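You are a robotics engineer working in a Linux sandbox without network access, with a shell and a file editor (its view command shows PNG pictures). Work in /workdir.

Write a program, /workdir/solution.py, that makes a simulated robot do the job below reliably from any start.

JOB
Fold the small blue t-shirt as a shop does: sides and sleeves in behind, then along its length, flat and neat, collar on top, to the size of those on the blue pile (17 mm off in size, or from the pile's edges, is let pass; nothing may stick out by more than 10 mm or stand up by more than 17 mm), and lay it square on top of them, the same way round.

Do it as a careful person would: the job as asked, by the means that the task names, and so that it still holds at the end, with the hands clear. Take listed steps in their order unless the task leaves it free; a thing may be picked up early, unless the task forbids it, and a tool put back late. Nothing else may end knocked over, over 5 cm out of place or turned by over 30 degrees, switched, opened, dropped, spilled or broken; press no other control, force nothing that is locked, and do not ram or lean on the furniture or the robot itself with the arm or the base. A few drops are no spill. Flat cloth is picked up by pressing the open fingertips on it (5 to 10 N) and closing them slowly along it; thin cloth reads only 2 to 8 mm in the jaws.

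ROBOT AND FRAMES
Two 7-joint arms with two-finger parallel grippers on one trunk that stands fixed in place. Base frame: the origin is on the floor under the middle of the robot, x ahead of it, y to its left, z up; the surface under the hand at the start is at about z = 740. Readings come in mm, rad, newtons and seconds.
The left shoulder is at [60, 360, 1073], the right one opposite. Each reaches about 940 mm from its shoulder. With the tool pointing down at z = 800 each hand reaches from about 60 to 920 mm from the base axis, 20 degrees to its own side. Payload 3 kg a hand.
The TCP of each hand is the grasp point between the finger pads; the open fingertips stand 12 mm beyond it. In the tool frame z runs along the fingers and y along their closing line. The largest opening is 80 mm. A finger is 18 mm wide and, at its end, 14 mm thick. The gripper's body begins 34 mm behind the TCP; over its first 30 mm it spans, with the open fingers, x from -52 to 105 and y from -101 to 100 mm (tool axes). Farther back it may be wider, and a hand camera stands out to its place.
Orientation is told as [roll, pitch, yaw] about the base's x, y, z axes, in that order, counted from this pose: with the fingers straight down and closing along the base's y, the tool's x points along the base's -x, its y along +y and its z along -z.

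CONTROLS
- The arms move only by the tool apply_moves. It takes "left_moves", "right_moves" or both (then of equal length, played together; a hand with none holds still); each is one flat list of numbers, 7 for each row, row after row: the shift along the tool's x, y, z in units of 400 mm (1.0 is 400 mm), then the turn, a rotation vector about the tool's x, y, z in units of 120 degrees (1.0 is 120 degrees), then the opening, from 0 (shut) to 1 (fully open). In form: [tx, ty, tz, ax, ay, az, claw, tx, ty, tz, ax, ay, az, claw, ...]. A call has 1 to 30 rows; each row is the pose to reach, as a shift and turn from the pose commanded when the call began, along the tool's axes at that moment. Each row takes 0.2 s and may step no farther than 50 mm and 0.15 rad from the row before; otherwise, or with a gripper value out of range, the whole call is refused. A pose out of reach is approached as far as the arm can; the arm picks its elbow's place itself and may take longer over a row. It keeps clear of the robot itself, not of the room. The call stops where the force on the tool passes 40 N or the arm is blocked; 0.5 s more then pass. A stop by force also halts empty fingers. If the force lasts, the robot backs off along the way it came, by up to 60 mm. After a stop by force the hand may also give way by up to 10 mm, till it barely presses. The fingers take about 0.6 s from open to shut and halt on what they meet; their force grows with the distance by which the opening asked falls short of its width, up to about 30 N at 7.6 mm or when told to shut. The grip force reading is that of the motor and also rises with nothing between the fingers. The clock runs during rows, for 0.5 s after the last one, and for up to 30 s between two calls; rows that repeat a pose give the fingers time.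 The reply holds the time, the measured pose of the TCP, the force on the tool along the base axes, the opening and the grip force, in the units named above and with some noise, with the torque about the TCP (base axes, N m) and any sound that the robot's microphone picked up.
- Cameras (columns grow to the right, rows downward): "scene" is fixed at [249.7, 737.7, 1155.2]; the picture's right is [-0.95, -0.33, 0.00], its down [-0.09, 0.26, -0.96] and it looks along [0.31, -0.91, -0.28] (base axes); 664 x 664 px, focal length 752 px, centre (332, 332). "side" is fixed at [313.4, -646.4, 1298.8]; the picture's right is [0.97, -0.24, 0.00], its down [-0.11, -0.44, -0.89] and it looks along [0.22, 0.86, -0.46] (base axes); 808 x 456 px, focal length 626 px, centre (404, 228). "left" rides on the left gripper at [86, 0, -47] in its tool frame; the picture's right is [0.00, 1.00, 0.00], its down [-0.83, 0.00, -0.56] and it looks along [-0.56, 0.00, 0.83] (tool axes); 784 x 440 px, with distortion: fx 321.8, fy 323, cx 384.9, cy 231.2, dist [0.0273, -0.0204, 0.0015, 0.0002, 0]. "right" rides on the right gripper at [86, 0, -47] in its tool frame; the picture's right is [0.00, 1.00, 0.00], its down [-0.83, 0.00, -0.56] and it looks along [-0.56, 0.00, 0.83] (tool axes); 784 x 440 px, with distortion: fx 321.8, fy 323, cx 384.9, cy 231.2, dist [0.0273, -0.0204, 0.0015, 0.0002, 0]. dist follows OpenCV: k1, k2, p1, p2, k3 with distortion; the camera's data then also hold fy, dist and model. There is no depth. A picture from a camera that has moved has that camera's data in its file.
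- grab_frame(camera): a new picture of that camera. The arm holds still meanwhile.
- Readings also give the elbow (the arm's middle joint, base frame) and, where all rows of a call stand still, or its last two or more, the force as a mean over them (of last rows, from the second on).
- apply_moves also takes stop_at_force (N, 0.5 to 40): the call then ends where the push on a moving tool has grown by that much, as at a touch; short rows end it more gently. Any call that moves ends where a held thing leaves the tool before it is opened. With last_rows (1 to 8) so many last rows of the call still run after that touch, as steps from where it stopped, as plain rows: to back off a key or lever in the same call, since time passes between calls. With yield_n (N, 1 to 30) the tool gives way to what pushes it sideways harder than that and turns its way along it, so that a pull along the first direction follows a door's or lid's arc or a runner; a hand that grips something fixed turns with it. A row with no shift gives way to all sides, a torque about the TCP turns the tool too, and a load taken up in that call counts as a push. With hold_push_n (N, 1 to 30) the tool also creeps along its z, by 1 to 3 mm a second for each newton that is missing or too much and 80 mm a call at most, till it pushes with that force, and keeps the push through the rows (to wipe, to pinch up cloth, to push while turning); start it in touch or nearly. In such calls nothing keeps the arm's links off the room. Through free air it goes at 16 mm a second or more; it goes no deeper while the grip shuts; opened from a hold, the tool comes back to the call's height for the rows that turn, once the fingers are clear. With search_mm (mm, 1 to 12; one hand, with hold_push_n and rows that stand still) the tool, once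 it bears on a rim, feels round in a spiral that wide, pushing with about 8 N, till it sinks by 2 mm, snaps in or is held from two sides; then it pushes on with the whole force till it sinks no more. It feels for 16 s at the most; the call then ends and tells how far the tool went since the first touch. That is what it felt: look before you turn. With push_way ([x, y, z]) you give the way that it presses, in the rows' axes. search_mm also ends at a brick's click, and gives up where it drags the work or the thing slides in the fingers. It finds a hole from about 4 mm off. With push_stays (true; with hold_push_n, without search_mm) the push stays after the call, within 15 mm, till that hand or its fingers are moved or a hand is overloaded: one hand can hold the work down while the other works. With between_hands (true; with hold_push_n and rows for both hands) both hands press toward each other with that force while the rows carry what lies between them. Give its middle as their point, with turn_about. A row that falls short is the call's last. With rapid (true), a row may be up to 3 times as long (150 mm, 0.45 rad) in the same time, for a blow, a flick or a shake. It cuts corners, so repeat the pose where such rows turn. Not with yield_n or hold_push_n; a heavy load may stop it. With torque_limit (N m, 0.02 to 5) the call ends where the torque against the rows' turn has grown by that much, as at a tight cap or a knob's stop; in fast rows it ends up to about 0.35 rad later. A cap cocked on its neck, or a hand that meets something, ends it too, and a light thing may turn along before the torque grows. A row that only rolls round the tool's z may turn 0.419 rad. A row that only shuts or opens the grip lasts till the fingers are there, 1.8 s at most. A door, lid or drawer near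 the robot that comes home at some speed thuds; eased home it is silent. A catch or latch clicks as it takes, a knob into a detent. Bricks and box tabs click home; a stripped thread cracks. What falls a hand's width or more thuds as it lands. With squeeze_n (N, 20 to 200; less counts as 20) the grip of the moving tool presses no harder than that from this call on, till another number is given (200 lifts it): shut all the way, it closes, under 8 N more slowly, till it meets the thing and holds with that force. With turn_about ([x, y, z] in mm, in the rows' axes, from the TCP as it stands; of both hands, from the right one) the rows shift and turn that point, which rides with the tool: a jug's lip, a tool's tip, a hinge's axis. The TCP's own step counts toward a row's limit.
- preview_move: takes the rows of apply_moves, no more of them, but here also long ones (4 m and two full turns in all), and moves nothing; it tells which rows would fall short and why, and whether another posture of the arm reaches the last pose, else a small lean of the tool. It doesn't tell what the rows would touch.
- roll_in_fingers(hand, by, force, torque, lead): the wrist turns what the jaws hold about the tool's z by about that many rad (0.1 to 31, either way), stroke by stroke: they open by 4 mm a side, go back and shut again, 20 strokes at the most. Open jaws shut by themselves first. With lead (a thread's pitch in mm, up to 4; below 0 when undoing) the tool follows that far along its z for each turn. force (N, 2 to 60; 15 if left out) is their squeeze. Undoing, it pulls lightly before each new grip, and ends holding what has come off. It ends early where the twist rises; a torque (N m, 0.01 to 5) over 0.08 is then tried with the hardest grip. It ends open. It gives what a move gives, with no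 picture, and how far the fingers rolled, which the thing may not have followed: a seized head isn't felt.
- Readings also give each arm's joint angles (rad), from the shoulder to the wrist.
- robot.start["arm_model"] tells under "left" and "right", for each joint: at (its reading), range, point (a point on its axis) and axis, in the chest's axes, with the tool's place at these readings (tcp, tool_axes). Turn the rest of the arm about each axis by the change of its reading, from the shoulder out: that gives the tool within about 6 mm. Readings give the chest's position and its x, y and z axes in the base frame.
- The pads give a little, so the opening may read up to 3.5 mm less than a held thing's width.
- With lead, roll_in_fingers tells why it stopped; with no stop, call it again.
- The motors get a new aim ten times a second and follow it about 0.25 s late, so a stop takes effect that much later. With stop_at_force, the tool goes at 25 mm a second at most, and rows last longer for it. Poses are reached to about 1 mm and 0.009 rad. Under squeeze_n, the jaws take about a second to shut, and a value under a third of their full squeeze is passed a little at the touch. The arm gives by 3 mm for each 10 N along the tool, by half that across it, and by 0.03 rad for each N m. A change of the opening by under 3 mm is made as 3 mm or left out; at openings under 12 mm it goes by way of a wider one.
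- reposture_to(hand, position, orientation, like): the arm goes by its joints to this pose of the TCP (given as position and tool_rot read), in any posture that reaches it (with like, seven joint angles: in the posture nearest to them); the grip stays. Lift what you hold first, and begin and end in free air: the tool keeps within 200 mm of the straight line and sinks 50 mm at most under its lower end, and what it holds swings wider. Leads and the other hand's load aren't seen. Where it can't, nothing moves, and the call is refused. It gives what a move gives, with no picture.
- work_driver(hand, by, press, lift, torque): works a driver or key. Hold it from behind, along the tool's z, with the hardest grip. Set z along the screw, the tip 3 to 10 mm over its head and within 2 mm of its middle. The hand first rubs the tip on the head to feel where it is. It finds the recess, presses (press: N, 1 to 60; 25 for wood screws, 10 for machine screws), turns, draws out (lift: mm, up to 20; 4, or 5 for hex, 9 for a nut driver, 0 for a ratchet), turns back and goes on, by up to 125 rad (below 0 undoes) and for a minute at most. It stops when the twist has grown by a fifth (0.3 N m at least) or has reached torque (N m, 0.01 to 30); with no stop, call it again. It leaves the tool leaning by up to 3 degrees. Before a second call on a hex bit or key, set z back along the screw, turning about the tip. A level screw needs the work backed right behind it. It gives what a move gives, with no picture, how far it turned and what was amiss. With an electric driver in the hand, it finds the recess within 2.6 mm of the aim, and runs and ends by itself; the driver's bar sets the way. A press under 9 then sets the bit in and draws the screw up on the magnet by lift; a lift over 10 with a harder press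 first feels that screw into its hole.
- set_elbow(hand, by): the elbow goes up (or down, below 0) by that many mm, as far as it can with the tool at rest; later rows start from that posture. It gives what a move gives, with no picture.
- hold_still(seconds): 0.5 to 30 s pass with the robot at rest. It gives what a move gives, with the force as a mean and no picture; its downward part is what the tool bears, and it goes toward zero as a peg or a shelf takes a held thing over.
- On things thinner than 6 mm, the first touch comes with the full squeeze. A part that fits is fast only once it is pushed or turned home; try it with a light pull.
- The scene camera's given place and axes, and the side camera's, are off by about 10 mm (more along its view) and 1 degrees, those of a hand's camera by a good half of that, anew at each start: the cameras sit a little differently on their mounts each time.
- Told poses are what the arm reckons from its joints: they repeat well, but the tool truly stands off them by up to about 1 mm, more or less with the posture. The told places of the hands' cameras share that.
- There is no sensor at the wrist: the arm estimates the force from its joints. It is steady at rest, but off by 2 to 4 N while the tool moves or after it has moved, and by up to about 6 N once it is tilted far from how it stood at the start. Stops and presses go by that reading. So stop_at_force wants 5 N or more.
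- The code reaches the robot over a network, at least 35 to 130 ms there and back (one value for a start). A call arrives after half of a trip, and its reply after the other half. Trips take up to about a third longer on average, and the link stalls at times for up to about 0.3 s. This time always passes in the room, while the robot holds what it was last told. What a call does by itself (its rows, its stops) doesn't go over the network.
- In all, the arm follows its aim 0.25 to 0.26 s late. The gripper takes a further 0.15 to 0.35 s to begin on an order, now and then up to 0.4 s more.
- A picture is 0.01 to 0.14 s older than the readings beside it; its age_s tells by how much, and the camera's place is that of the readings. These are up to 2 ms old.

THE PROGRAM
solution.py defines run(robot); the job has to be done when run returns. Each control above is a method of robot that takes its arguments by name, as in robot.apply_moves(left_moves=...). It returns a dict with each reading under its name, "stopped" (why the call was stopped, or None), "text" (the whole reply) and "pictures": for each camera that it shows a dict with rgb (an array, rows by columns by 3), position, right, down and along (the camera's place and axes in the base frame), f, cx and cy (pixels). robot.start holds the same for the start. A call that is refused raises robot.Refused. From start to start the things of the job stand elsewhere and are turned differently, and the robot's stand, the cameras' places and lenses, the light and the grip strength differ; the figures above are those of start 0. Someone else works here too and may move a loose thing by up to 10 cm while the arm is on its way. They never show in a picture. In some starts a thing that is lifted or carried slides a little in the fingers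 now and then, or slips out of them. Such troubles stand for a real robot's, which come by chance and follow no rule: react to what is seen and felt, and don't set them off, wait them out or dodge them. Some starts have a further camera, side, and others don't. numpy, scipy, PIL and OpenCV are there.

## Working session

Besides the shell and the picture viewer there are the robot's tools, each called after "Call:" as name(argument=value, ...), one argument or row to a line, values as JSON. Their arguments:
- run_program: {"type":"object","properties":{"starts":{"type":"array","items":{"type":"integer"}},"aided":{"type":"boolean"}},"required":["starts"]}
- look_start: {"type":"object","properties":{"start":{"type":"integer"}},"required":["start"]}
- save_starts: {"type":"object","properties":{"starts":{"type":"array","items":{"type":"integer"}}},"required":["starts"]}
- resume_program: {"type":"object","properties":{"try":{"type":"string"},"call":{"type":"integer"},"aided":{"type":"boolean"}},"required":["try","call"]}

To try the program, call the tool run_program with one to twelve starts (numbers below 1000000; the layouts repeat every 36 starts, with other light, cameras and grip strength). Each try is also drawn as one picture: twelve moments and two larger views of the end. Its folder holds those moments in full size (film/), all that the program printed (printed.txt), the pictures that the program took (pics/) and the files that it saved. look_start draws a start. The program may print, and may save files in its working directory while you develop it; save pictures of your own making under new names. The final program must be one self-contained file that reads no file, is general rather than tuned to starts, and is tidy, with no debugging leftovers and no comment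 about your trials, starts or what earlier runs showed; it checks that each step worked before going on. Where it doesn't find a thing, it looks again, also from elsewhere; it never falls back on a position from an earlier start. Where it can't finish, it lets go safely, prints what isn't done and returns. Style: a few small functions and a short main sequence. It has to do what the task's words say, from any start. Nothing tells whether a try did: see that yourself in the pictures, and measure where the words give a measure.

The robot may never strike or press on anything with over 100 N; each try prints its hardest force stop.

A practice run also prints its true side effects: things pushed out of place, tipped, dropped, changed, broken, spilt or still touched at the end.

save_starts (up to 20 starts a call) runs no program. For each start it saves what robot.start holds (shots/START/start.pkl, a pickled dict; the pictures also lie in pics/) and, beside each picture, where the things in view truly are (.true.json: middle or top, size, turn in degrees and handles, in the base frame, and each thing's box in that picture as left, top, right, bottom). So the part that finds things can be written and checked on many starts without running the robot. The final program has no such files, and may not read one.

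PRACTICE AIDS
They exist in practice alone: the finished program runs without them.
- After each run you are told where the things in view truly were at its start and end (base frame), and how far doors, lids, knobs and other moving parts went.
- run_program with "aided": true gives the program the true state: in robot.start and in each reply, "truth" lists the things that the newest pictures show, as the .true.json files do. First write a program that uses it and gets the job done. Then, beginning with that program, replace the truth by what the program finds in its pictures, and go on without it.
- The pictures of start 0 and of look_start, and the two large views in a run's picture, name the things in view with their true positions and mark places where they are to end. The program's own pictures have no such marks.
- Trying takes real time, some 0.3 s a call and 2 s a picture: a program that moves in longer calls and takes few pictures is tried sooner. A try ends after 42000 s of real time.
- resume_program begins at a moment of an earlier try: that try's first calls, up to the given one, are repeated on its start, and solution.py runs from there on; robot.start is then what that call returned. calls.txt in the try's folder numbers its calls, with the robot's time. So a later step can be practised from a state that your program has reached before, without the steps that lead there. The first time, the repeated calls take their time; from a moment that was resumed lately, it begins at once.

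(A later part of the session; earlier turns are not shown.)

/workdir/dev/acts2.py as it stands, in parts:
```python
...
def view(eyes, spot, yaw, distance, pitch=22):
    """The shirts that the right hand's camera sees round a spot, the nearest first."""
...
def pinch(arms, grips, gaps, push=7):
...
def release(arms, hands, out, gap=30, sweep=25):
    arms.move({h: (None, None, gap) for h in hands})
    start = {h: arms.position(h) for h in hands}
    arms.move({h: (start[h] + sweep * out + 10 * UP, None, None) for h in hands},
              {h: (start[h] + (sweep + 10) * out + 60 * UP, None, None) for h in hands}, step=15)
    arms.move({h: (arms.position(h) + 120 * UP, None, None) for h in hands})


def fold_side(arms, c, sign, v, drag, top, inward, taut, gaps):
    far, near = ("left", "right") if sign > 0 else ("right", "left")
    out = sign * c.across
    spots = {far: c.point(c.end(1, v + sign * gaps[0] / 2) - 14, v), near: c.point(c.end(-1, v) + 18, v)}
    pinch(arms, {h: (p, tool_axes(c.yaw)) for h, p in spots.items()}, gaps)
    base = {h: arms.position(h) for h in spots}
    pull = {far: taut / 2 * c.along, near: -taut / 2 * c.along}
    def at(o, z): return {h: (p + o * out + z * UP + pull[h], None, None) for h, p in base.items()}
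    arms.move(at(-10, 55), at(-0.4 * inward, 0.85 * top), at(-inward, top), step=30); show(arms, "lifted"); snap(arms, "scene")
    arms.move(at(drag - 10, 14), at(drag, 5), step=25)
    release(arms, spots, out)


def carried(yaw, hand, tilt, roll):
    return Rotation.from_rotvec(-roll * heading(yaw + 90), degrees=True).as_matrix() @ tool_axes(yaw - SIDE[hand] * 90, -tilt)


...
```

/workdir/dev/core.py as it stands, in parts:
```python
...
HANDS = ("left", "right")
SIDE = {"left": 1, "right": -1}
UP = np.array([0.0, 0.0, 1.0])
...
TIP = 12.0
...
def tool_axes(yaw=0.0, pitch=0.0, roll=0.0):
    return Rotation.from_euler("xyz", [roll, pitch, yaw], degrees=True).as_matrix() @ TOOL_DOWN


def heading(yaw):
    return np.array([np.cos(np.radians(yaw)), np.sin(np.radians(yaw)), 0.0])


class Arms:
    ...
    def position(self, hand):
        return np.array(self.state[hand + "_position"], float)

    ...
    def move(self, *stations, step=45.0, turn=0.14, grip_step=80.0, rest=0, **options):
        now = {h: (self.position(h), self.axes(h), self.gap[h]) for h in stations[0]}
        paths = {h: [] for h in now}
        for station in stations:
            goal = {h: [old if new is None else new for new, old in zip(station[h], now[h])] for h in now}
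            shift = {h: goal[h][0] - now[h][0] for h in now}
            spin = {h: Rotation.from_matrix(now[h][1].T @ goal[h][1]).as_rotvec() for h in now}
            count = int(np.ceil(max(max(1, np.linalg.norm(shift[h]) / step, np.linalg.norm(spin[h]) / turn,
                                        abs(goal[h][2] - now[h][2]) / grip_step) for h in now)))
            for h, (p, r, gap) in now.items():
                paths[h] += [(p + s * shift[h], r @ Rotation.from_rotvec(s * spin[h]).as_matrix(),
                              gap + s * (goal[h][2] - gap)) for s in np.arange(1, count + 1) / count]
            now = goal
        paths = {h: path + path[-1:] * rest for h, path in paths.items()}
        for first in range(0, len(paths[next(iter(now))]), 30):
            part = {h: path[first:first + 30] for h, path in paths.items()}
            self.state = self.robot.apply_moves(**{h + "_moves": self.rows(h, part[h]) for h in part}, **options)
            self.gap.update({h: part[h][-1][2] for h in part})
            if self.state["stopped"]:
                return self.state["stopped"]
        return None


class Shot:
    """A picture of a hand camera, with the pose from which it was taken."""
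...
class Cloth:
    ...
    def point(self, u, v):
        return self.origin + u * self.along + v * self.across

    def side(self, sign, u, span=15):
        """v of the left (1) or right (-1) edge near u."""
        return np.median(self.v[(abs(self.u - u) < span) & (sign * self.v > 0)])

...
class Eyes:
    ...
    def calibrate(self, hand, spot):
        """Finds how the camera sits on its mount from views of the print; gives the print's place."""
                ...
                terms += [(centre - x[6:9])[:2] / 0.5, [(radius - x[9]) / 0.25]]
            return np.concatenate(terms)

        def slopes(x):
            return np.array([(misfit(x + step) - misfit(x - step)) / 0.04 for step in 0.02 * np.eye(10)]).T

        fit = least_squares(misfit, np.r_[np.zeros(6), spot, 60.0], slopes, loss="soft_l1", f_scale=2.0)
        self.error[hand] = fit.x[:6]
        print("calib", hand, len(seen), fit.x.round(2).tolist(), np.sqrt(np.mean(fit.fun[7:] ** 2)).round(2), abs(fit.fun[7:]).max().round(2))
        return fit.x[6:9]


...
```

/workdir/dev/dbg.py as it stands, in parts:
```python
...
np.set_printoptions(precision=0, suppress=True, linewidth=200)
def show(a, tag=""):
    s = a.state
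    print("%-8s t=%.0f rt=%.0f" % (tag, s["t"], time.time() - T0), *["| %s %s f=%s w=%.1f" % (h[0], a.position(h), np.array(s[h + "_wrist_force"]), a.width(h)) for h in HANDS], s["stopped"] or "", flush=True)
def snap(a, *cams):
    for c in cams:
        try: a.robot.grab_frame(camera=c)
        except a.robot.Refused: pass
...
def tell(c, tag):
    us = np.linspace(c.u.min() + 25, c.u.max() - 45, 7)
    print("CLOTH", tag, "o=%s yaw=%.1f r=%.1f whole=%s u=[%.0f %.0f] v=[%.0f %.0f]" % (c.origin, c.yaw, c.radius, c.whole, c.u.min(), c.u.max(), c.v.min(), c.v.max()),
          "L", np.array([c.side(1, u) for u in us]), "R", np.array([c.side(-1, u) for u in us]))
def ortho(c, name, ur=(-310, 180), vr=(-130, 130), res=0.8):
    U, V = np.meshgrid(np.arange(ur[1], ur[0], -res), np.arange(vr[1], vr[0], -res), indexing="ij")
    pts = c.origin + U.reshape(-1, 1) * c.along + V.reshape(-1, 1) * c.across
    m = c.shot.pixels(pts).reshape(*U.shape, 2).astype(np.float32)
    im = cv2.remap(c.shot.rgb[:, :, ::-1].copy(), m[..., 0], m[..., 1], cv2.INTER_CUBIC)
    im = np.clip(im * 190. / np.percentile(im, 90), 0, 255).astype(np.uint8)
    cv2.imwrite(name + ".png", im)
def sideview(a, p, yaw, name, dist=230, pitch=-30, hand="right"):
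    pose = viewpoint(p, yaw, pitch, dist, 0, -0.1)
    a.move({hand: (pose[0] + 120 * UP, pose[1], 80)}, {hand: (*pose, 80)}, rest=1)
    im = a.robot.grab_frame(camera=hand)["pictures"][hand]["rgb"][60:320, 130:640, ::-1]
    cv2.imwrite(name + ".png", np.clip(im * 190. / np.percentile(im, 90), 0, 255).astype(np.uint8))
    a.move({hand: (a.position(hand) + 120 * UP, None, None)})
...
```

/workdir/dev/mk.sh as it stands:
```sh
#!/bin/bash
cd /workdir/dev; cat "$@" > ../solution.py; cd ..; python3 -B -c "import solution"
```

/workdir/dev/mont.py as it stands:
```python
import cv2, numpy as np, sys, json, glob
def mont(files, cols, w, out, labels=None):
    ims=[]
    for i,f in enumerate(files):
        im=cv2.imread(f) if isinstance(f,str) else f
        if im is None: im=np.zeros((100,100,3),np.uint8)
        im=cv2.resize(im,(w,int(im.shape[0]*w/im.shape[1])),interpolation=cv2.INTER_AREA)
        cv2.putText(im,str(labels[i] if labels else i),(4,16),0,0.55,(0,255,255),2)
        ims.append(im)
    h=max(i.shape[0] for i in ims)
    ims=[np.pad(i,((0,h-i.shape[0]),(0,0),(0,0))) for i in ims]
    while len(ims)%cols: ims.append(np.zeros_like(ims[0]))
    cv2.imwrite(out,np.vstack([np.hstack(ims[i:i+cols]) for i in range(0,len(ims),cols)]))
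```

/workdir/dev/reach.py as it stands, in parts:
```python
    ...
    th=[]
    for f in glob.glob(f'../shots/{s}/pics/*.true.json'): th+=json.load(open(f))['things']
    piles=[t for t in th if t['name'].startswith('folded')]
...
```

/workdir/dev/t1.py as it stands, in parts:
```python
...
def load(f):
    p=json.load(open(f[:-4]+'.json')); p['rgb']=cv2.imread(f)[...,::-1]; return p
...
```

View /workdir/dev/m.png

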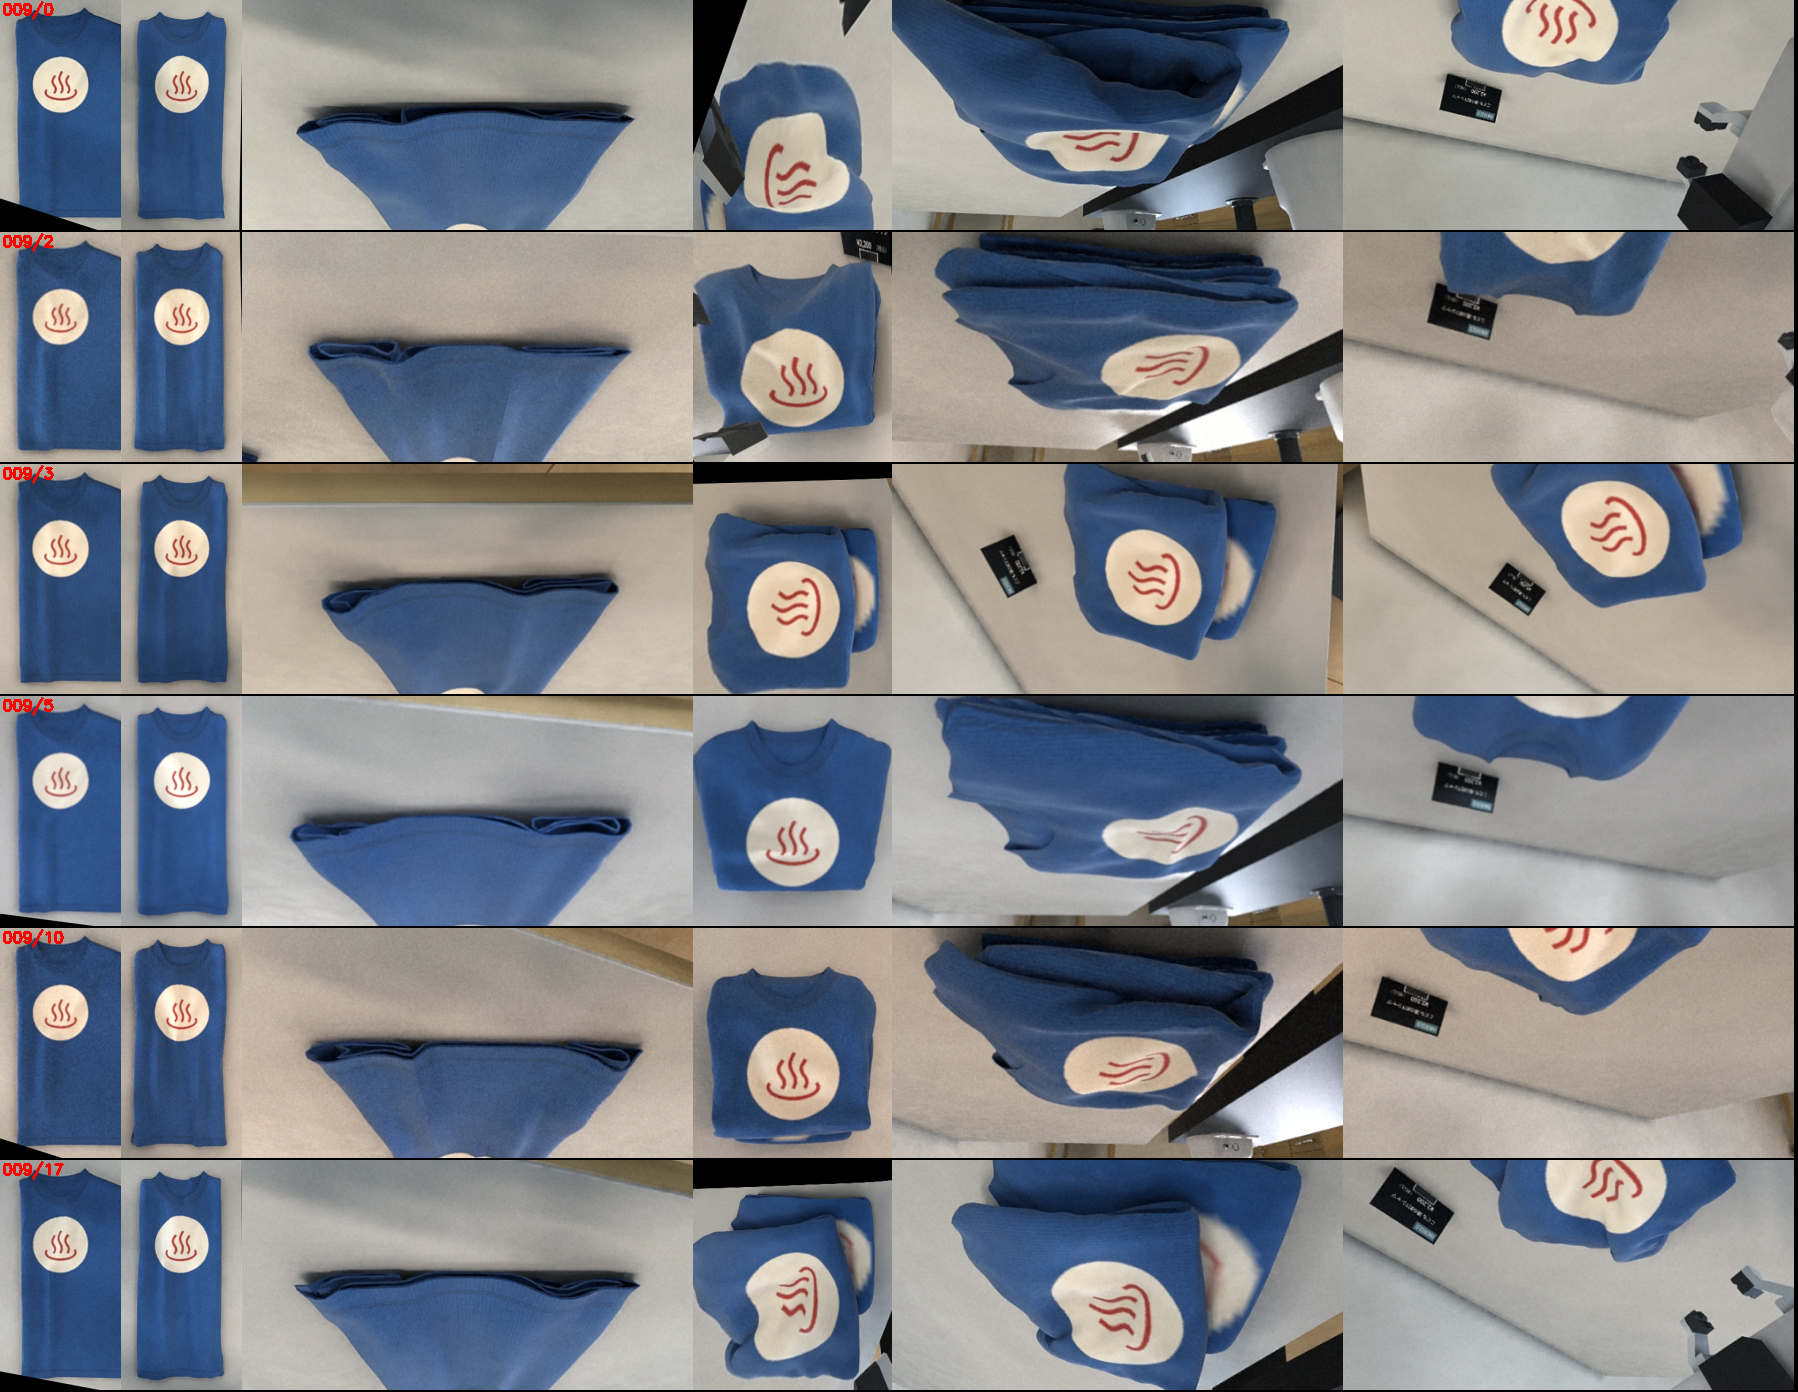

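```bash
cd /workdir/dev; python3 - <<'EOF'
import glob,cv2,numpy as np
from mont import mont
ims=[];lab=[]
for s in (2,5,10):
    fs=sorted(glob.glob(f'../runs/009_start{s}/pics/*_scene.png'))[3:7]+sorted(glob.glob(f'../runs/009_start{s}/pics/*_side.png'))[1:]
    for f in (fs+[None])[:4]:
        im=cv2.imread(f); im=im[80:560]; ims.append(np.clip(im*200./np.percentile(im,90),0,255).astype(np.uint8)); lab.append(str(s)+' '+f[-13:])
mont(ims,4,470,'m.png',lab)
EOF
```

```text
(no output)
```

View /workdir/dev/m.png

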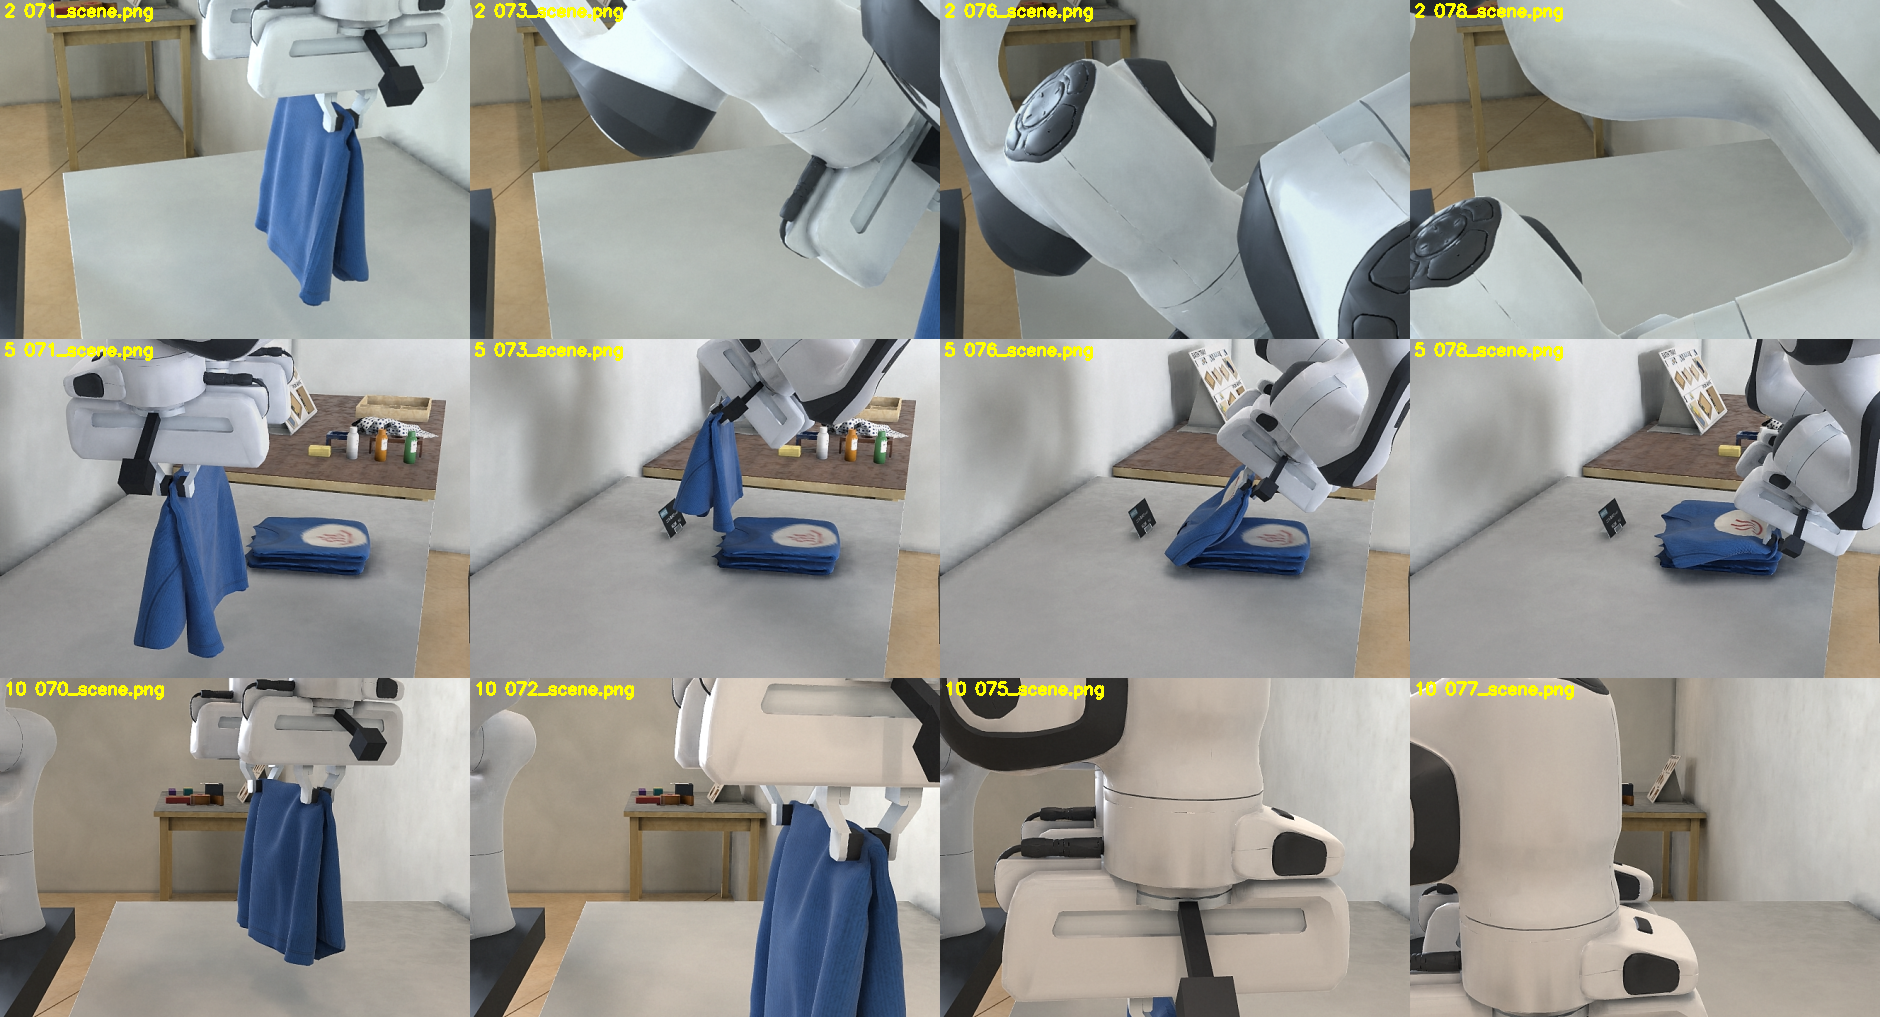

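```bash
cd /workdir/dev; python3 - <<'EOF'
s=open('core.py').read()
s=s.replace('''            self.gap.update({h: part[h][-1][2] for h in part})
''','''            self.gap.update({h: part[h][-1][2] for h in part})
            short = max(np.linalg.norm(self.position(h) - part[h][-1][0]) for h in part)
            if short > 6 and "hold_push_n" not in options:
                log("SHORT %.0f" % short, [l for l in self.state["text"].split("\\n") if not l.startswith(("left_", "right_", "t:", "chest", "left joints", "right joints"))],
                    np.round(self.state["left_joint angles"], 2).tolist(), np.round(self.state["right_joint angles"], 2).tolist())
''').replace('print("calib"','log("calib"')
open('core.py','w').write(s)
s=open('dbg.py').read()
s=s.replace('print(','log(').replace(', flush=True','').replace('def show','''def log(*a):
    with open("log.txt", "a") as f: print(*a, file=f)
def show''',1)
open('dbg.py','w').write(s)
s=open('acts2.py').read().replace('print(','log(')
open('acts2.py','w').write(s)
EOF
cat > e9.py <<'EOF'

def run(robot):
    a = Arms(robot)
    def at(p, yaw, v, tl, tr, roll):
        return {h: (np.array(p, float) + SIDE[h] * v * heading(yaw + 90), carried(yaw, h, t, roll), 5) for h, t in (("left", tl), ("right", tr))}
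    for t in (10, 15, 20):
        a.move(at([520, 20, 860], 8, 75, t, t, 0))
        a.move(at([520, 20, 860], 8, 15, t, t, 0), step=3)
        log(t, np.linalg.norm(a.position("left") - a.position("right")))
    snap(a, "scene", "side")
    for (x, y, yaw) in ((422, -412, 24), (412, -348, -20), (407, -341, 3), (424, -377, 22), (497, -461, -17)):
      for rh, rl in ((0, 0), (50, 25)):
        al = heading(yaw); c = np.array([x, y, 880.])
        log("pile", x, y, yaw, rh, rl)
        a.move(at([520, 20, 1100], 8, 48, 20, 20, 0))
        a.move(at(c + 95 * al + 170 * UP, yaw, 48, 20, 20, rh), step=25)
        a.move(at(c - 100 * al - 40 * UP, yaw, 48, 20, 20, rl), step=20)
        a.move(at(c - 100 * al + 150 * UP, yaw, 48, 20, 20, 0), step=25)
EOF
./mk.sh core.py dbg.py acts2.py e9.py
```

```text
(no output)
```

Call:
run_program(
  starts=[0],
  aided=true,
)

```text
start 0: the program ran to its end; ended at 105 s after 48 calls; force stops 3, the hardest at 42 N; side effects: none; picture: runs/010_start0/film.png
truly, at the start (base frame, mm): small blue t-shirt middle [561.0, 7.0, 742.0], its own corners (two of the hem, then the upper outer ends) [[288.0, 90.0, 742.0], [395.0, -225.0, 742.0], [751.0, -195.0, 743.0], [588.0, 283.0, 743.0]], the middle of its top edge [753.0, 72.0, 742.0], 100% lying open; price card middle [682.0, -420.0, 769.0], turned -90.0 degrees; card holder middle [684.0, -420.0, 760.0], turned -90.0 degrees; folded blue t-shirt middle [422.0, -412.0, 771.0], turned -66.0 degrees; folded blue t-shirt middle [430.0, -406.0, 750.0], turned -69.0 degrees
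truly, at the end (base frame, mm): small blue t-shirt middle [561.0, 7.0, 742.0], its own corners (two of the hem, then the upper outer ends) [[288.0, 90.0, 742.0], [395.0, -225.0, 742.0], [751.0, -195.0, 743.0], [588.0, 283.0, 743.0]], the middle of its top edge [753.0, 72.0, 742.0], 100% lying open; folded blue t-shirt middle [422.0, -412.0, 771.0], turned -66.0 degrees; folded blue t-shirt middle [430.0, -406.0, 750.0], turned -69.0 degrees; price card middle [682.0, -420.0, 769.0], turned -90.0 degrees; card holder middle [684.0, -420.0, 760.0], turned -90.0 degrees
```

```bash
cd /workdir; cut -c1-520 runs/010_start0/log.txt
```

```text
SHORT 27 ['stops so far: 1, the hardest at 41 N', 'stopped in row 18 (left hand): the force on the tool passed its limit at 41 N (the readings are from after the stop) (hand on the other arm); the commanded pose is now the measured one'] [-0.35, 0.5, 0.84, 2.31, -0.44, 0.4, -0.62] [0.13, 0.43, 0.46, 2.18, 0.05, 0.48, -1.21]
10 80.35004667080163
SHORT 22 ['stops so far: 2, the hardest at 42 N', 'stopped in row 20 (left hand): the force on the tool passed its limit at 42 N (the readings are from after the stop) (hand on the other arm); the commanded pose is now the measured one'] [-0.4, 0.53, 0.88, 2.33, -0.4, 0.31, -0.68] [0.03, 0.46, 0.56, 2.2, 0.15, 0.42, -1.31]
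15 69.42398720903317
SHORT 18 ['stops so far: 3, the hardest at 42 N', 'stopped in row 21 (left hand): the force on the tool passed its limit at 40 N (the readings are from after the stop) (hand on the other arm); the commanded pose is now the measured one'] [-0.46, 0.58, 0.92, 2.36, -0.38, 0.22, -0.74] [-0.07, 0.49, 0.66, 2.2, 0.24, 0.39, -1.42]
20 58.80586705423194
pile 422 -412 24 0 0
pile 422 -412 24 50 25
SHORT 47 ['left hand out of reach, approached as far as the arm can: row 13 (row 13: the arm would meet the other arm; short by 8.0 mm and 0.017 rad)', 'stops so far: 3, the hardest at 42 N'] [0.73, 1.26, 1.06, 1.17, -1.7, 1.28, 0.69] [-0.52, -0.1, -0.04, 2.82, 0.98, 0.73, -3.49]
SHORT 152 ['left hand out of reach, approached as far as the arm can: row 1 (row 1: the arm would meet the other arm; short by 16.0 mm and 0.052 rad)', 'stops so far: 3, the hardest at 42 N'] [0.71, 1.27, 1.11, 1.18, -1.72, 1.29, 0.69] [-0.23, -0.21, -0.35, 2.84, 0.74, 0.73, -3.25]
pile 412 -348 -20 0 0
SHORT 46 ['right hand out of reach, approached as far as the arm can: row 13 (row 13: joint 4 at its end (1 is at the shoulder); short by 8.0 mm and 0.0 rad)', 'stops so far: 3, the hardest at 42 N'] [0.12, 1.22, 1.21, 1.7, -1.14, 0.85, -0.28] [-1.24, -1.18, 1.37, 3.03, 1.57, 1.45, -2.41]
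SHORT 149 ['right hand out of reach, approached as far as the arm can: row 1 (row 1: joint 4 at its end (1 is at the shoulder); short by 12.0 mm and 0.0 rad)', 'stops so far: 3, the hardest at 42 N'] [0.1, 1.19, 1.24, 1.72, -1.12, 0.87, -0.27] [-1.25, -1.33, 1.36, 3.03, 1.57, 1.61, -2.38]
pile 412 -348 -20 50 25
SHORT 59 ['right hand out of reach, approached as far as the arm can: row 13 (row 13: joint 4, 7 at its end (1 is at the shoulder); short by 20.0 mm and 0.017 rad)', 'stops so far: 3, the hardest at 42 N'] [0.16, 1.07, 1.09, 1.84, -1.81, 0.68, 0.2] [0.12, -0.37, -0.05, 3.03, 2.43, 0.16, -3.65]
SHORT 78 ['right hand out of reach, approached as far as the arm can: row 4 (row 4: joint 6, 7 at its end (1 is at the shoulder); short by 13.0 mm and 0.035 rad)', 'stops so far: 3, the hardest at 42 N'] [0.04, 1.06, 1.33, 1.83, -1.28, 0.86, -0.14] [0.94, -0.8, -0.83, 2.87, 2.37, -0.57, -3.64]
pile 407 -341 3 0 0
SHORT 378 ['right hand out of reach, approached as far as the arm can: row 2 (row 2: joint 6, 7 at its end (1 is at the shoulder); short by 42.0 mm and 0.07 rad)', 'stops so far: 3, the hardest at 42 N'] [-0.21, 0.99, 1.44, 2.0, -1.21, 0.86, -0.12] [1.09, -0.71, -0.85, 2.77, 2.45, -0.57, -3.64]
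SHORT 189 ['right hand out of reach, approached as far as the arm can: row 1 (row 1: joint 6, 7 at its end (1 is at the shoulder); short by 23.0 mm and 0.052 rad)', 'stops so far: 3, the hardest at 42 N'] [-0.17, 1.02, 1.43, 1.92, -1.18, 0.9, -0.13] [1.1, -0.7, -0.86, 2.77, 2.45, -0.57, -3.64]
SHORT 158 ['right hand out of reach, approached as far as the arm can: row 2 (row 2: joint 6, 7 at its end (1 is at the shoulder); short by 14.0 mm and 0.052 rad)', 'stops so far: 3, the hardest at 42 N'] [-0.09, 1.02, 1.36, 1.91, -1.21, 0.86, -0.02] [1.14, -0.71, -0.93, 2.78, 2.41, -0.56, -3.66]
SHORT 102 ['right hand out of reach, approached as far as the arm can: row 1 (row 1: joint 6, 7 at its end (1 is at the shoulder); short by 20.0 mm and 0.07 rad)', 'stops so far: 3, the hardest at 42 N'] [-0.05, 1.02, 1.38, 1.88, -1.19, 0.89, 0.04] [1.15, -0.72, -0.94, 2.78, 2.4, -0.57, -3.66]
pile 407 -341 3 50 25
SHORT 368 ['right hand out of reach, approached as far as the arm can: row 1 (row 1: joint 6, 7 at its end (1 is at the shoulder); short by 21.0 mm and 0.035 rad)', 'stops so far: 3, the hardest at 42 N'] [-0.17, 0.98, 1.43, 1.96, -1.15, 0.88, 0.03] [1.23, -0.69, -0.95, 2.74, 2.42, -0.58, -3.64]
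SHORT 37 ['right hand out of reach, approached as far as the arm can: row 7 (row 7: joint 6, 7 at its end (1 is at the shoulder); short by 13.0 mm and 0.052 rad)', 'stops so far: 3, the hardest at 42 N'] [0.18, 0.8, 1.12, 1.66, -1.7, 0.94, 0.29] [1.27, -1.02, -1.04, 2.67, 1.76, -0.57, -3.65]
SHORT 45 ['right hand out of reach, approached as far as the arm can: row 12 (row 12: joint 4, 6, 7 at its end (1 is at the shoulder); short by 9.0 mm and 0.017 rad)', 'stops so far: 3, the hardest at 42 N'] [0.34, 1.0, 1.06, 1.79, -1.74, 0.93, 0.62] [1.1, -1.1, -1.35, 3.03, 1.54, -0.57, -3.65]
SHORT 158 ['right hand out of reach, approached as far as the arm can: row 1 (row 1: joint 4, 6, 7 at its end (1 is at the shoulder); short by 21.0 mm and 0.07 rad)', 'stops so far: 3, the hardest at 42 N'] [0.3, 0.99, 1.11, 1.8, -1.65, 0.92, 0.57] [1.1, -1.1, -1.34, 3.03, 1.55, -0.58, -3.65]
pile 424 -377 22 0 0
SHORT 306 ['right hand out of reach, approached as far as the arm can: row 4 (row 4: joint 6, 7 at its end (1 is at the shoulder); short by 11.0 mm and 0.017 rad)', 'stops so far: 3, the hardest at 42 N'] [-0.28, 0.85, 1.39, 2.12, -1.4, 0.81, 0.34] [1.64, -0.75, -1.2, 2.64, 2.14, -0.57, -3.63]
SHORT 203 ['right hand out of reach, approached as far as the arm can: row 1 (row 1: joint 6, 7 at its end (1 is at the shoulder); short by 22.0 mm and 0.052 rad)', 'stops so far: 3, the hardest at 42 N'] [-0.23, 0.87, 1.38, 2.05, -1.35, 0.84, 0.32] [1.64, -0.75, -1.2, 2.64, 2.14, -0.57, -3.63]
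SHORT 234 ['right hand out of reach, approached as far as the arm can: row 1 (row 1: joint 6, 7 at its end (1 is at the shoulder); short by 13.0 mm and 0.035 rad)', 'stops so far: 3, the hardest at 42 N'] [-0.17, 0.88, 1.34, 2.01, -1.35, 0.84, 0.36] [1.63, -0.76, -1.2, 2.64, 2.13, -0.57, -3.63]
SHORT 214 ['right hand out of reach, approached as far as the arm can: row 1 (row 1: joint 6, 7 at its end (1 is at the shoulder); short by 23.0 mm and 0.052 rad)', 'stops so far: 3, the hardest at 42 N'] [-0.11, 0.89, 1.33, 1.97, -1.32, 0.86, 0.4] [1.62, -0.78, -1.2, 2.65, 2.13, -0.57, -3.65]
pile 424 -377 22 50 25
SHORT 301 ['right hand out of reach, approached as far as the arm can: row 1 (row 1: joint 6, 7 at its end (1 is at the shoulder); short by 29.0 mm and 0.035 rad)', 'stops so far: 3, the hardest at 42 N'] [-0.25, 0.88, 1.42, 2.04, -1.28, 0.86, 0.33] [1.66, -0.75, -1.21, 2.62, 2.14, -0.58, -3.63]
SHORT 195 ['right hand out of reach, approached as far as the arm can: row 1 (row 1: joint 6, 7 at its end (1 is at the shoulder); short by 13.0 mm and 0.035 rad)', 'stops so far: 3, the hardest at 42 N'] [-0.18, 0.84, 1.38, 1.98, -1.31, 0.9, 0.35] [1.64, -0.76, -1.2, 2.63, 2.12, -0.57, -3.64]
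SHORT 219 ['right hand out of reach, approached as far as the arm can: row 2 (row 2: joint 6, 7 at its end (1 is at the shoulder); short by 18.0 mm and 0.035 rad)', 'stops so far: 3, the hardest at 42 N'] [-0.05, 0.85, 1.29, 1.93, -1.37, 0.9, 0.46] [1.6, -0.82, -1.21, 2.67, 2.05, -0.57, -3.65]
SHORT 205 ['left hand out of reach, approached as far as the arm can: row 1 (row 1: the arm would meet the other arm; short by 4.0 mm and 0.0 rad)', 'right hand out of reach, approached as far as the arm can: row 1 (row 1: joint 6, 7 at its end (1 is at the shoulder); short by 22.0 mm and 0.052 rad)', 'stops so far: 3, the hardest at 42 N'] [-0.03, 0.86, 1.29, 1.91, -1.36, 0.89, 0.48] [1.58, -0.87, -1.22, 2.67, 2.05, -0.58, -3.69]
pile 497 -461 -17 0 0
SHORT 304 ['right hand out of reach, approached as far as the arm can: row 1 (row 1: joint 6, 7 at its end (1 is at the shoulder); short by 20.0 mm and 0.035 rad)', 'stops so far: 3, the hardest at 42 N'] [-0.17, 0.85, 1.38, 1.98, -1.3, 0.91, 0.41] [1.67, -0.76, -1.22, 2.62, 2.1, -0.57, -3.64]
SHORT 330 ['right hand out of reach, approached as far as the arm can: row 1 (row 1: joint 6, 7 at its end (1 is at the shoulder); short by 22.0 mm and 0.035 rad)', 'stops so far: 3, the hardest at 42 N'] [-0.11, 0.89, 1.35, 1.89, -1.27, 0.93, 0.32] [1.66, -0.77, -1.22, 2.62, 2.1, -0.57, -3.63]
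SHORT 225 ['left hand out of reach, approached as far as the arm can: row 2 (row 2: the arm would meet the other arm; short by 8.0 mm and 0.017 rad)', 'right hand out of reach, approached as far as the arm can: row 2 (row 2: joint 6, 7 at its end (1 is at the shoulder); short by 19.0 mm and 0.035 rad)', 'stops so far: 3, the hardest at 42 N'] [-0.04, 0.95, 1.31, 1.83, -1.27, 0.92, 0.26] [1.64, -0.78, -1.25, 2.63, 2.09, -0.58, -3.64]
SHORT 217 ['left hand out of reach, approached as far as the arm can: row 1 (row 1: the arm would meet the other arm; short by 16.0 mm and 0.052 rad)', 'right hand out of reach, approached as far as the arm can: row 1 (row 1: joint 6, 7 at its end (1 is at the shoulder); short by 22.0 mm and 0.052 rad)', 'stops so far: 3, the hardest at 42 N'] [-0.03, 0.95, 1.31, 1.82, -1.27, 0.92, 0.25] [1.62, -0.78, -1.24, 2.64, 2.09, -0.58, -3.63]
pile 497 -461 -17 50 25
SHORT 309 ['right hand out of reach, approached as far as the arm can: row 1 (row 1: joint 6, 7 at its end (1 is at the shoulder); short by 30.0 mm and 0.035 rad)', 'stops so far: 3, the hardest at 42 N'] [-0.18, 0.94, 1.39, 1.91, -1.24, 0.92, 0.21] [1.66, -0.76, -1.25, 2.61, 2.13, -0.57, -3.64]
SHORT 251 ['right hand out of reach, approached as far as the arm can: row 4 (row 4: joint 6, 7 at its end (1 is at the shoulder); short by 27.0 mm and 0.035 rad)', 'stops so far: 3, the hardest at 42 N'] [0.08, 0.98, 1.24, 1.6, -1.36, 0.9, 0.05] [1.48, -0.79, -1.2, 2.6, 2.02, -0.56, -3.66]
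```

```bash
cd /workdir/dev; python3 - <<'EOF'
import cv2,numpy as np
rows=[]
for s,y in ((0,125),(2,130),(3,135),(5,135),(10,135),(17,135)):
    im=cv2.imread(f'../runs/009_start{s}/s1.png')[y-35:y+35,40:470]
    im=np.clip(255*(im/255.)**0.55,0,255).astype(np.uint8)
    rows.append(cv2.resize(im,None,fx=3,fy=3,interpolation=cv2.INTER_CUBIC)[::-1,::-1])
cv2.imwrite('m.png',np.vstack(rows))
EOF
```

```text
(no output)
```

View /workdir/dev/m.png

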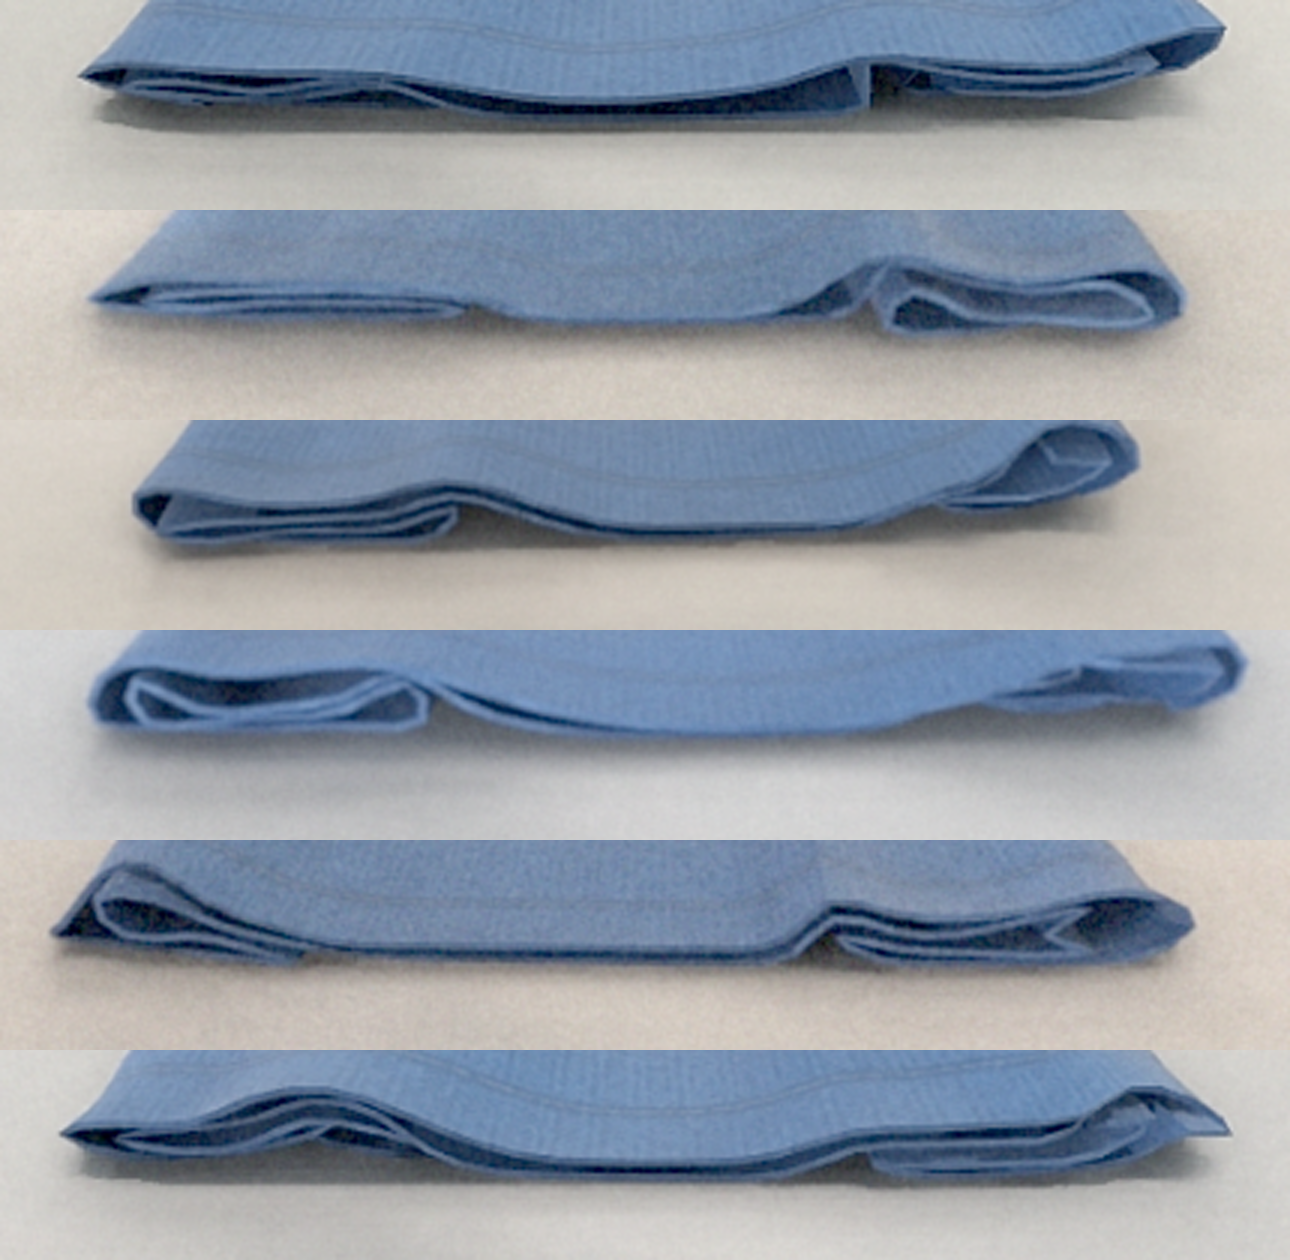

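```bash
cd /workdir/dev; python3 - <<'EOF'
import json,glob
d={}
for s in range(20):
    th=[]
    for f in glob.glob(f'../shots/{s}/pics/*.true.json'): th+=json.load(open(f))['things']
    d[s]=tuple([t for t in th if t['name'].startswith('small')][0]['centre'][:2])
open('dbg.py','a').write('SHIRTS = %r\n'%d+'''def which(robot):
    t = [x for x in robot.start["truth"] if x["name"].startswith("small")][0]
    return min(SHIRTS, key=lambda k: np.linalg.norm(np.array(t["centre"][:2]) - SHIRTS[k]))
def own(a, c, tag):
    for t in a.state.get("truth") or []:
        if t["name"].startswith("small"):
            uv = lambda p: [(int(round((q - c.origin) @ c.along)), int(round((q - c.origin) @ c.across))) for q in np.array(p)]
            log("OWN", tag, "hem,sleeve", *uv(t["own_corners"]), "box", *uv(t["corners"]), "top", t["top_z"], "mid z", t["centre"][2])
''')
s=open('acts2.py').read()
s=s.replace("def fold_side(arms, c, sign, v, drag, top, inward, taut, gaps):","def fold_side(arms, c, sign, v, drag, top, inward, taut, gaps, taper=0):")
s=s.replace("near: c.point(c.end(-1, v) + 18, v)}","near: c.point(c.end(-1, v) + 18, v - sign * taper)}")
s=s.replace('show(arms, "lifted"); snap(arms, "scene")\n    arms.move(at(drag','pass\n    arms.move(at(drag')
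open('acts2.py','w').write(s)
EOF
cat > e10.py <<'EOF'

BASE = dict(v1=89, v2=89, drag1=30, drag2=8, top1=150, in1=140, top2=140, in2=120, taut=8, taper=0, gaps=[48, 45, 42, 38, 32, 22, 0],
            len=224, v=45, hang=47, twist=0, pat=0, gaps2=[58, 55, 51, 46, 38, 26, 0], wait=5)
VARY = {0: {}, 1: dict(v=55, hang=38), 2: dict(hang=35), 3: dict(v=55, hang=57, pat=1), 4: dict(twist=18), 5: dict(v=70, hang=38),
        7: dict(v=55, hang=57), 8: dict(taper=12, v1=92, v2=92), 10: dict(v=36, hang=38, taper=12, v1=92, v2=92), 11: dict(v=55, hang=57, twist=-15),
        12: dict(v=55, hang=57, twist=20), 13: dict(v=55, hang=42, taper=12, v1=92, v2=92, pat=1)}

def pat(arms, c, sign):
    far, near = ("left", "right") if sign > 0 else ("right", "left")
    R = tool_axes(c.yaw)
    st = []
    for u in np.arange(0, 200, 19):
        ps = {near: c.point(-278 + u, 0), far: c.point(-70 + u, 0)}
        ps = {h: c.point(uu, c.side(sign, uu) - sign * 9) for h, uu in ((near, -278 + u), (far, -70 + u))}
        for z in (778, 754, 754, 778):
            st.append({h: (np.r_[p[:2], z], R, 0) for h, p in ps.items()})
    arms.move({h: (p + 100 * UP, r, g) for h, (p, r, g) in st[0].items()}, st[0], rest=2)
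    arms.move(*st)
    arms.move({h: (arms.position(h) + 130 * UP, None, None) for h in HANDS})

def fold_table(arms, c, P):
    length = P["len"]
    u = c.u.max() - length
    left, right = c.side(1, u, 40), c.side(-1, u, 40)
    T = 20
    spots = {h: c.point(u, (left + right) / 2 + SIDE[h] * P["v"]) for h in HANDS}
    pinch(arms, {h: (p + 9 * np.sin(np.radians(T)) * UP + TIP * np.sin(np.radians(T)) * SIDE[h] * c.across + 2 * UP,
                     carried(c.yaw, h, T, 0)) for h, p in spots.items()}, P["gaps2"])
    mid = c.point(u, (left + right) / 2); mid[2] = 757
    def at(p, v, tw): return {h: (p + SIDE[h] * (v + TIP * np.sin(np.radians(T + tw))) * c.across, carried(c.yaw, h, T + tw, 0), None) for h in HANDS}
    top = np.r_[590, mid[1], 757 + length + 10]
    arms.move(at(mid + 100 * UP, P["v"], 0), at(np.r_[mid[:2], top[2]], P["hang"], P["twist"]), at(top - 100 * c.across, P["hang"], P["twist"]), at(top, P["hang"], P["twist"]), step=25, rest=P["wait"])
    show(arms, "hang"); snap(arms, "scene")
    end = top - 228 * c.along; end[2] = 757 + 10
    arms.move(at(top - 25 * UP, P["hang"], P["twist"]), at(end + 110 * c.along + 100 * UP, P["hang"], P["twist"]), step=20); snap(arms, "scene")
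    arms.move(at(end + 20 * c.along + 14 * UP, P["v"] + 2, 0), at(end, P["v"] + 2, 0), step=20); show(arms, "laid")
    release(arms, HANDS, -c.along, gap=34)
    return end + 100 * c.along

def run(robot):
    a = Arms(robot); e = Eyes(a)
    k = which(robot); P = {**BASE, **VARY.get(k, {})}; log("layout", k, VARY.get(k))
    found = sorted(view(e, np.array([525, -110, 744.]), 0, 650), key=lambda c: -c.area)
    spot = e.calibrate("right", found[0].origin)
    z = spot[2]
    c = view(e, np.r_[found[0].point(-70, -60)[:2], z], 0, 620)[0]
    fold_side(a, c, 1, P["v1"], P["drag1"], P["top1"], P["in1"], P["taut"], P["gaps"], P["taper"])
    yaw = c.yaw
    c = view(e, c.point(-70, -40), 0, 560)[0]; tell(c, "one"); own(a, c, "one")
    fold_side(a, c, -1, -P["v2"], P["drag2"], P["top2"], P["in2"], P["taut"], P["gaps"], P["taper"])
    c = view(e, c.point(-60, 0) + 4 * UP, c.yaw + 90, 380)[0]; tell(c, "two"); own(a, c, "two"); ortho(c, "a2")
    if P["pat"]:
        pat(a, c, 1); pat(a, c, -1)
        c = view(e, c.point(-60, 0), c.yaw + 90, 380)[0]; tell(c, "pat"); own(a, c, "pat")
        sideview(a, c.point(c.end(-1, 0), 0), c.yaw, "s1", 170, -25)
    m = fold_table(a, c, P)
    yaw = c.yaw
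    c = view(e, np.r_[m[:2], 760], yaw + 90, 380)[0]; tell(c, "end"); own(a, c, "end"); ortho(c, "a3", ur=(-110, 190))
    sideview(a, np.r_[m[:2], 750], yaw + 90, "s2", 280, -35)
    snap(a, "scene")
EOF
./mk.sh core.py dbg.py acts2.py e10.py
```

```text
(no output)
```

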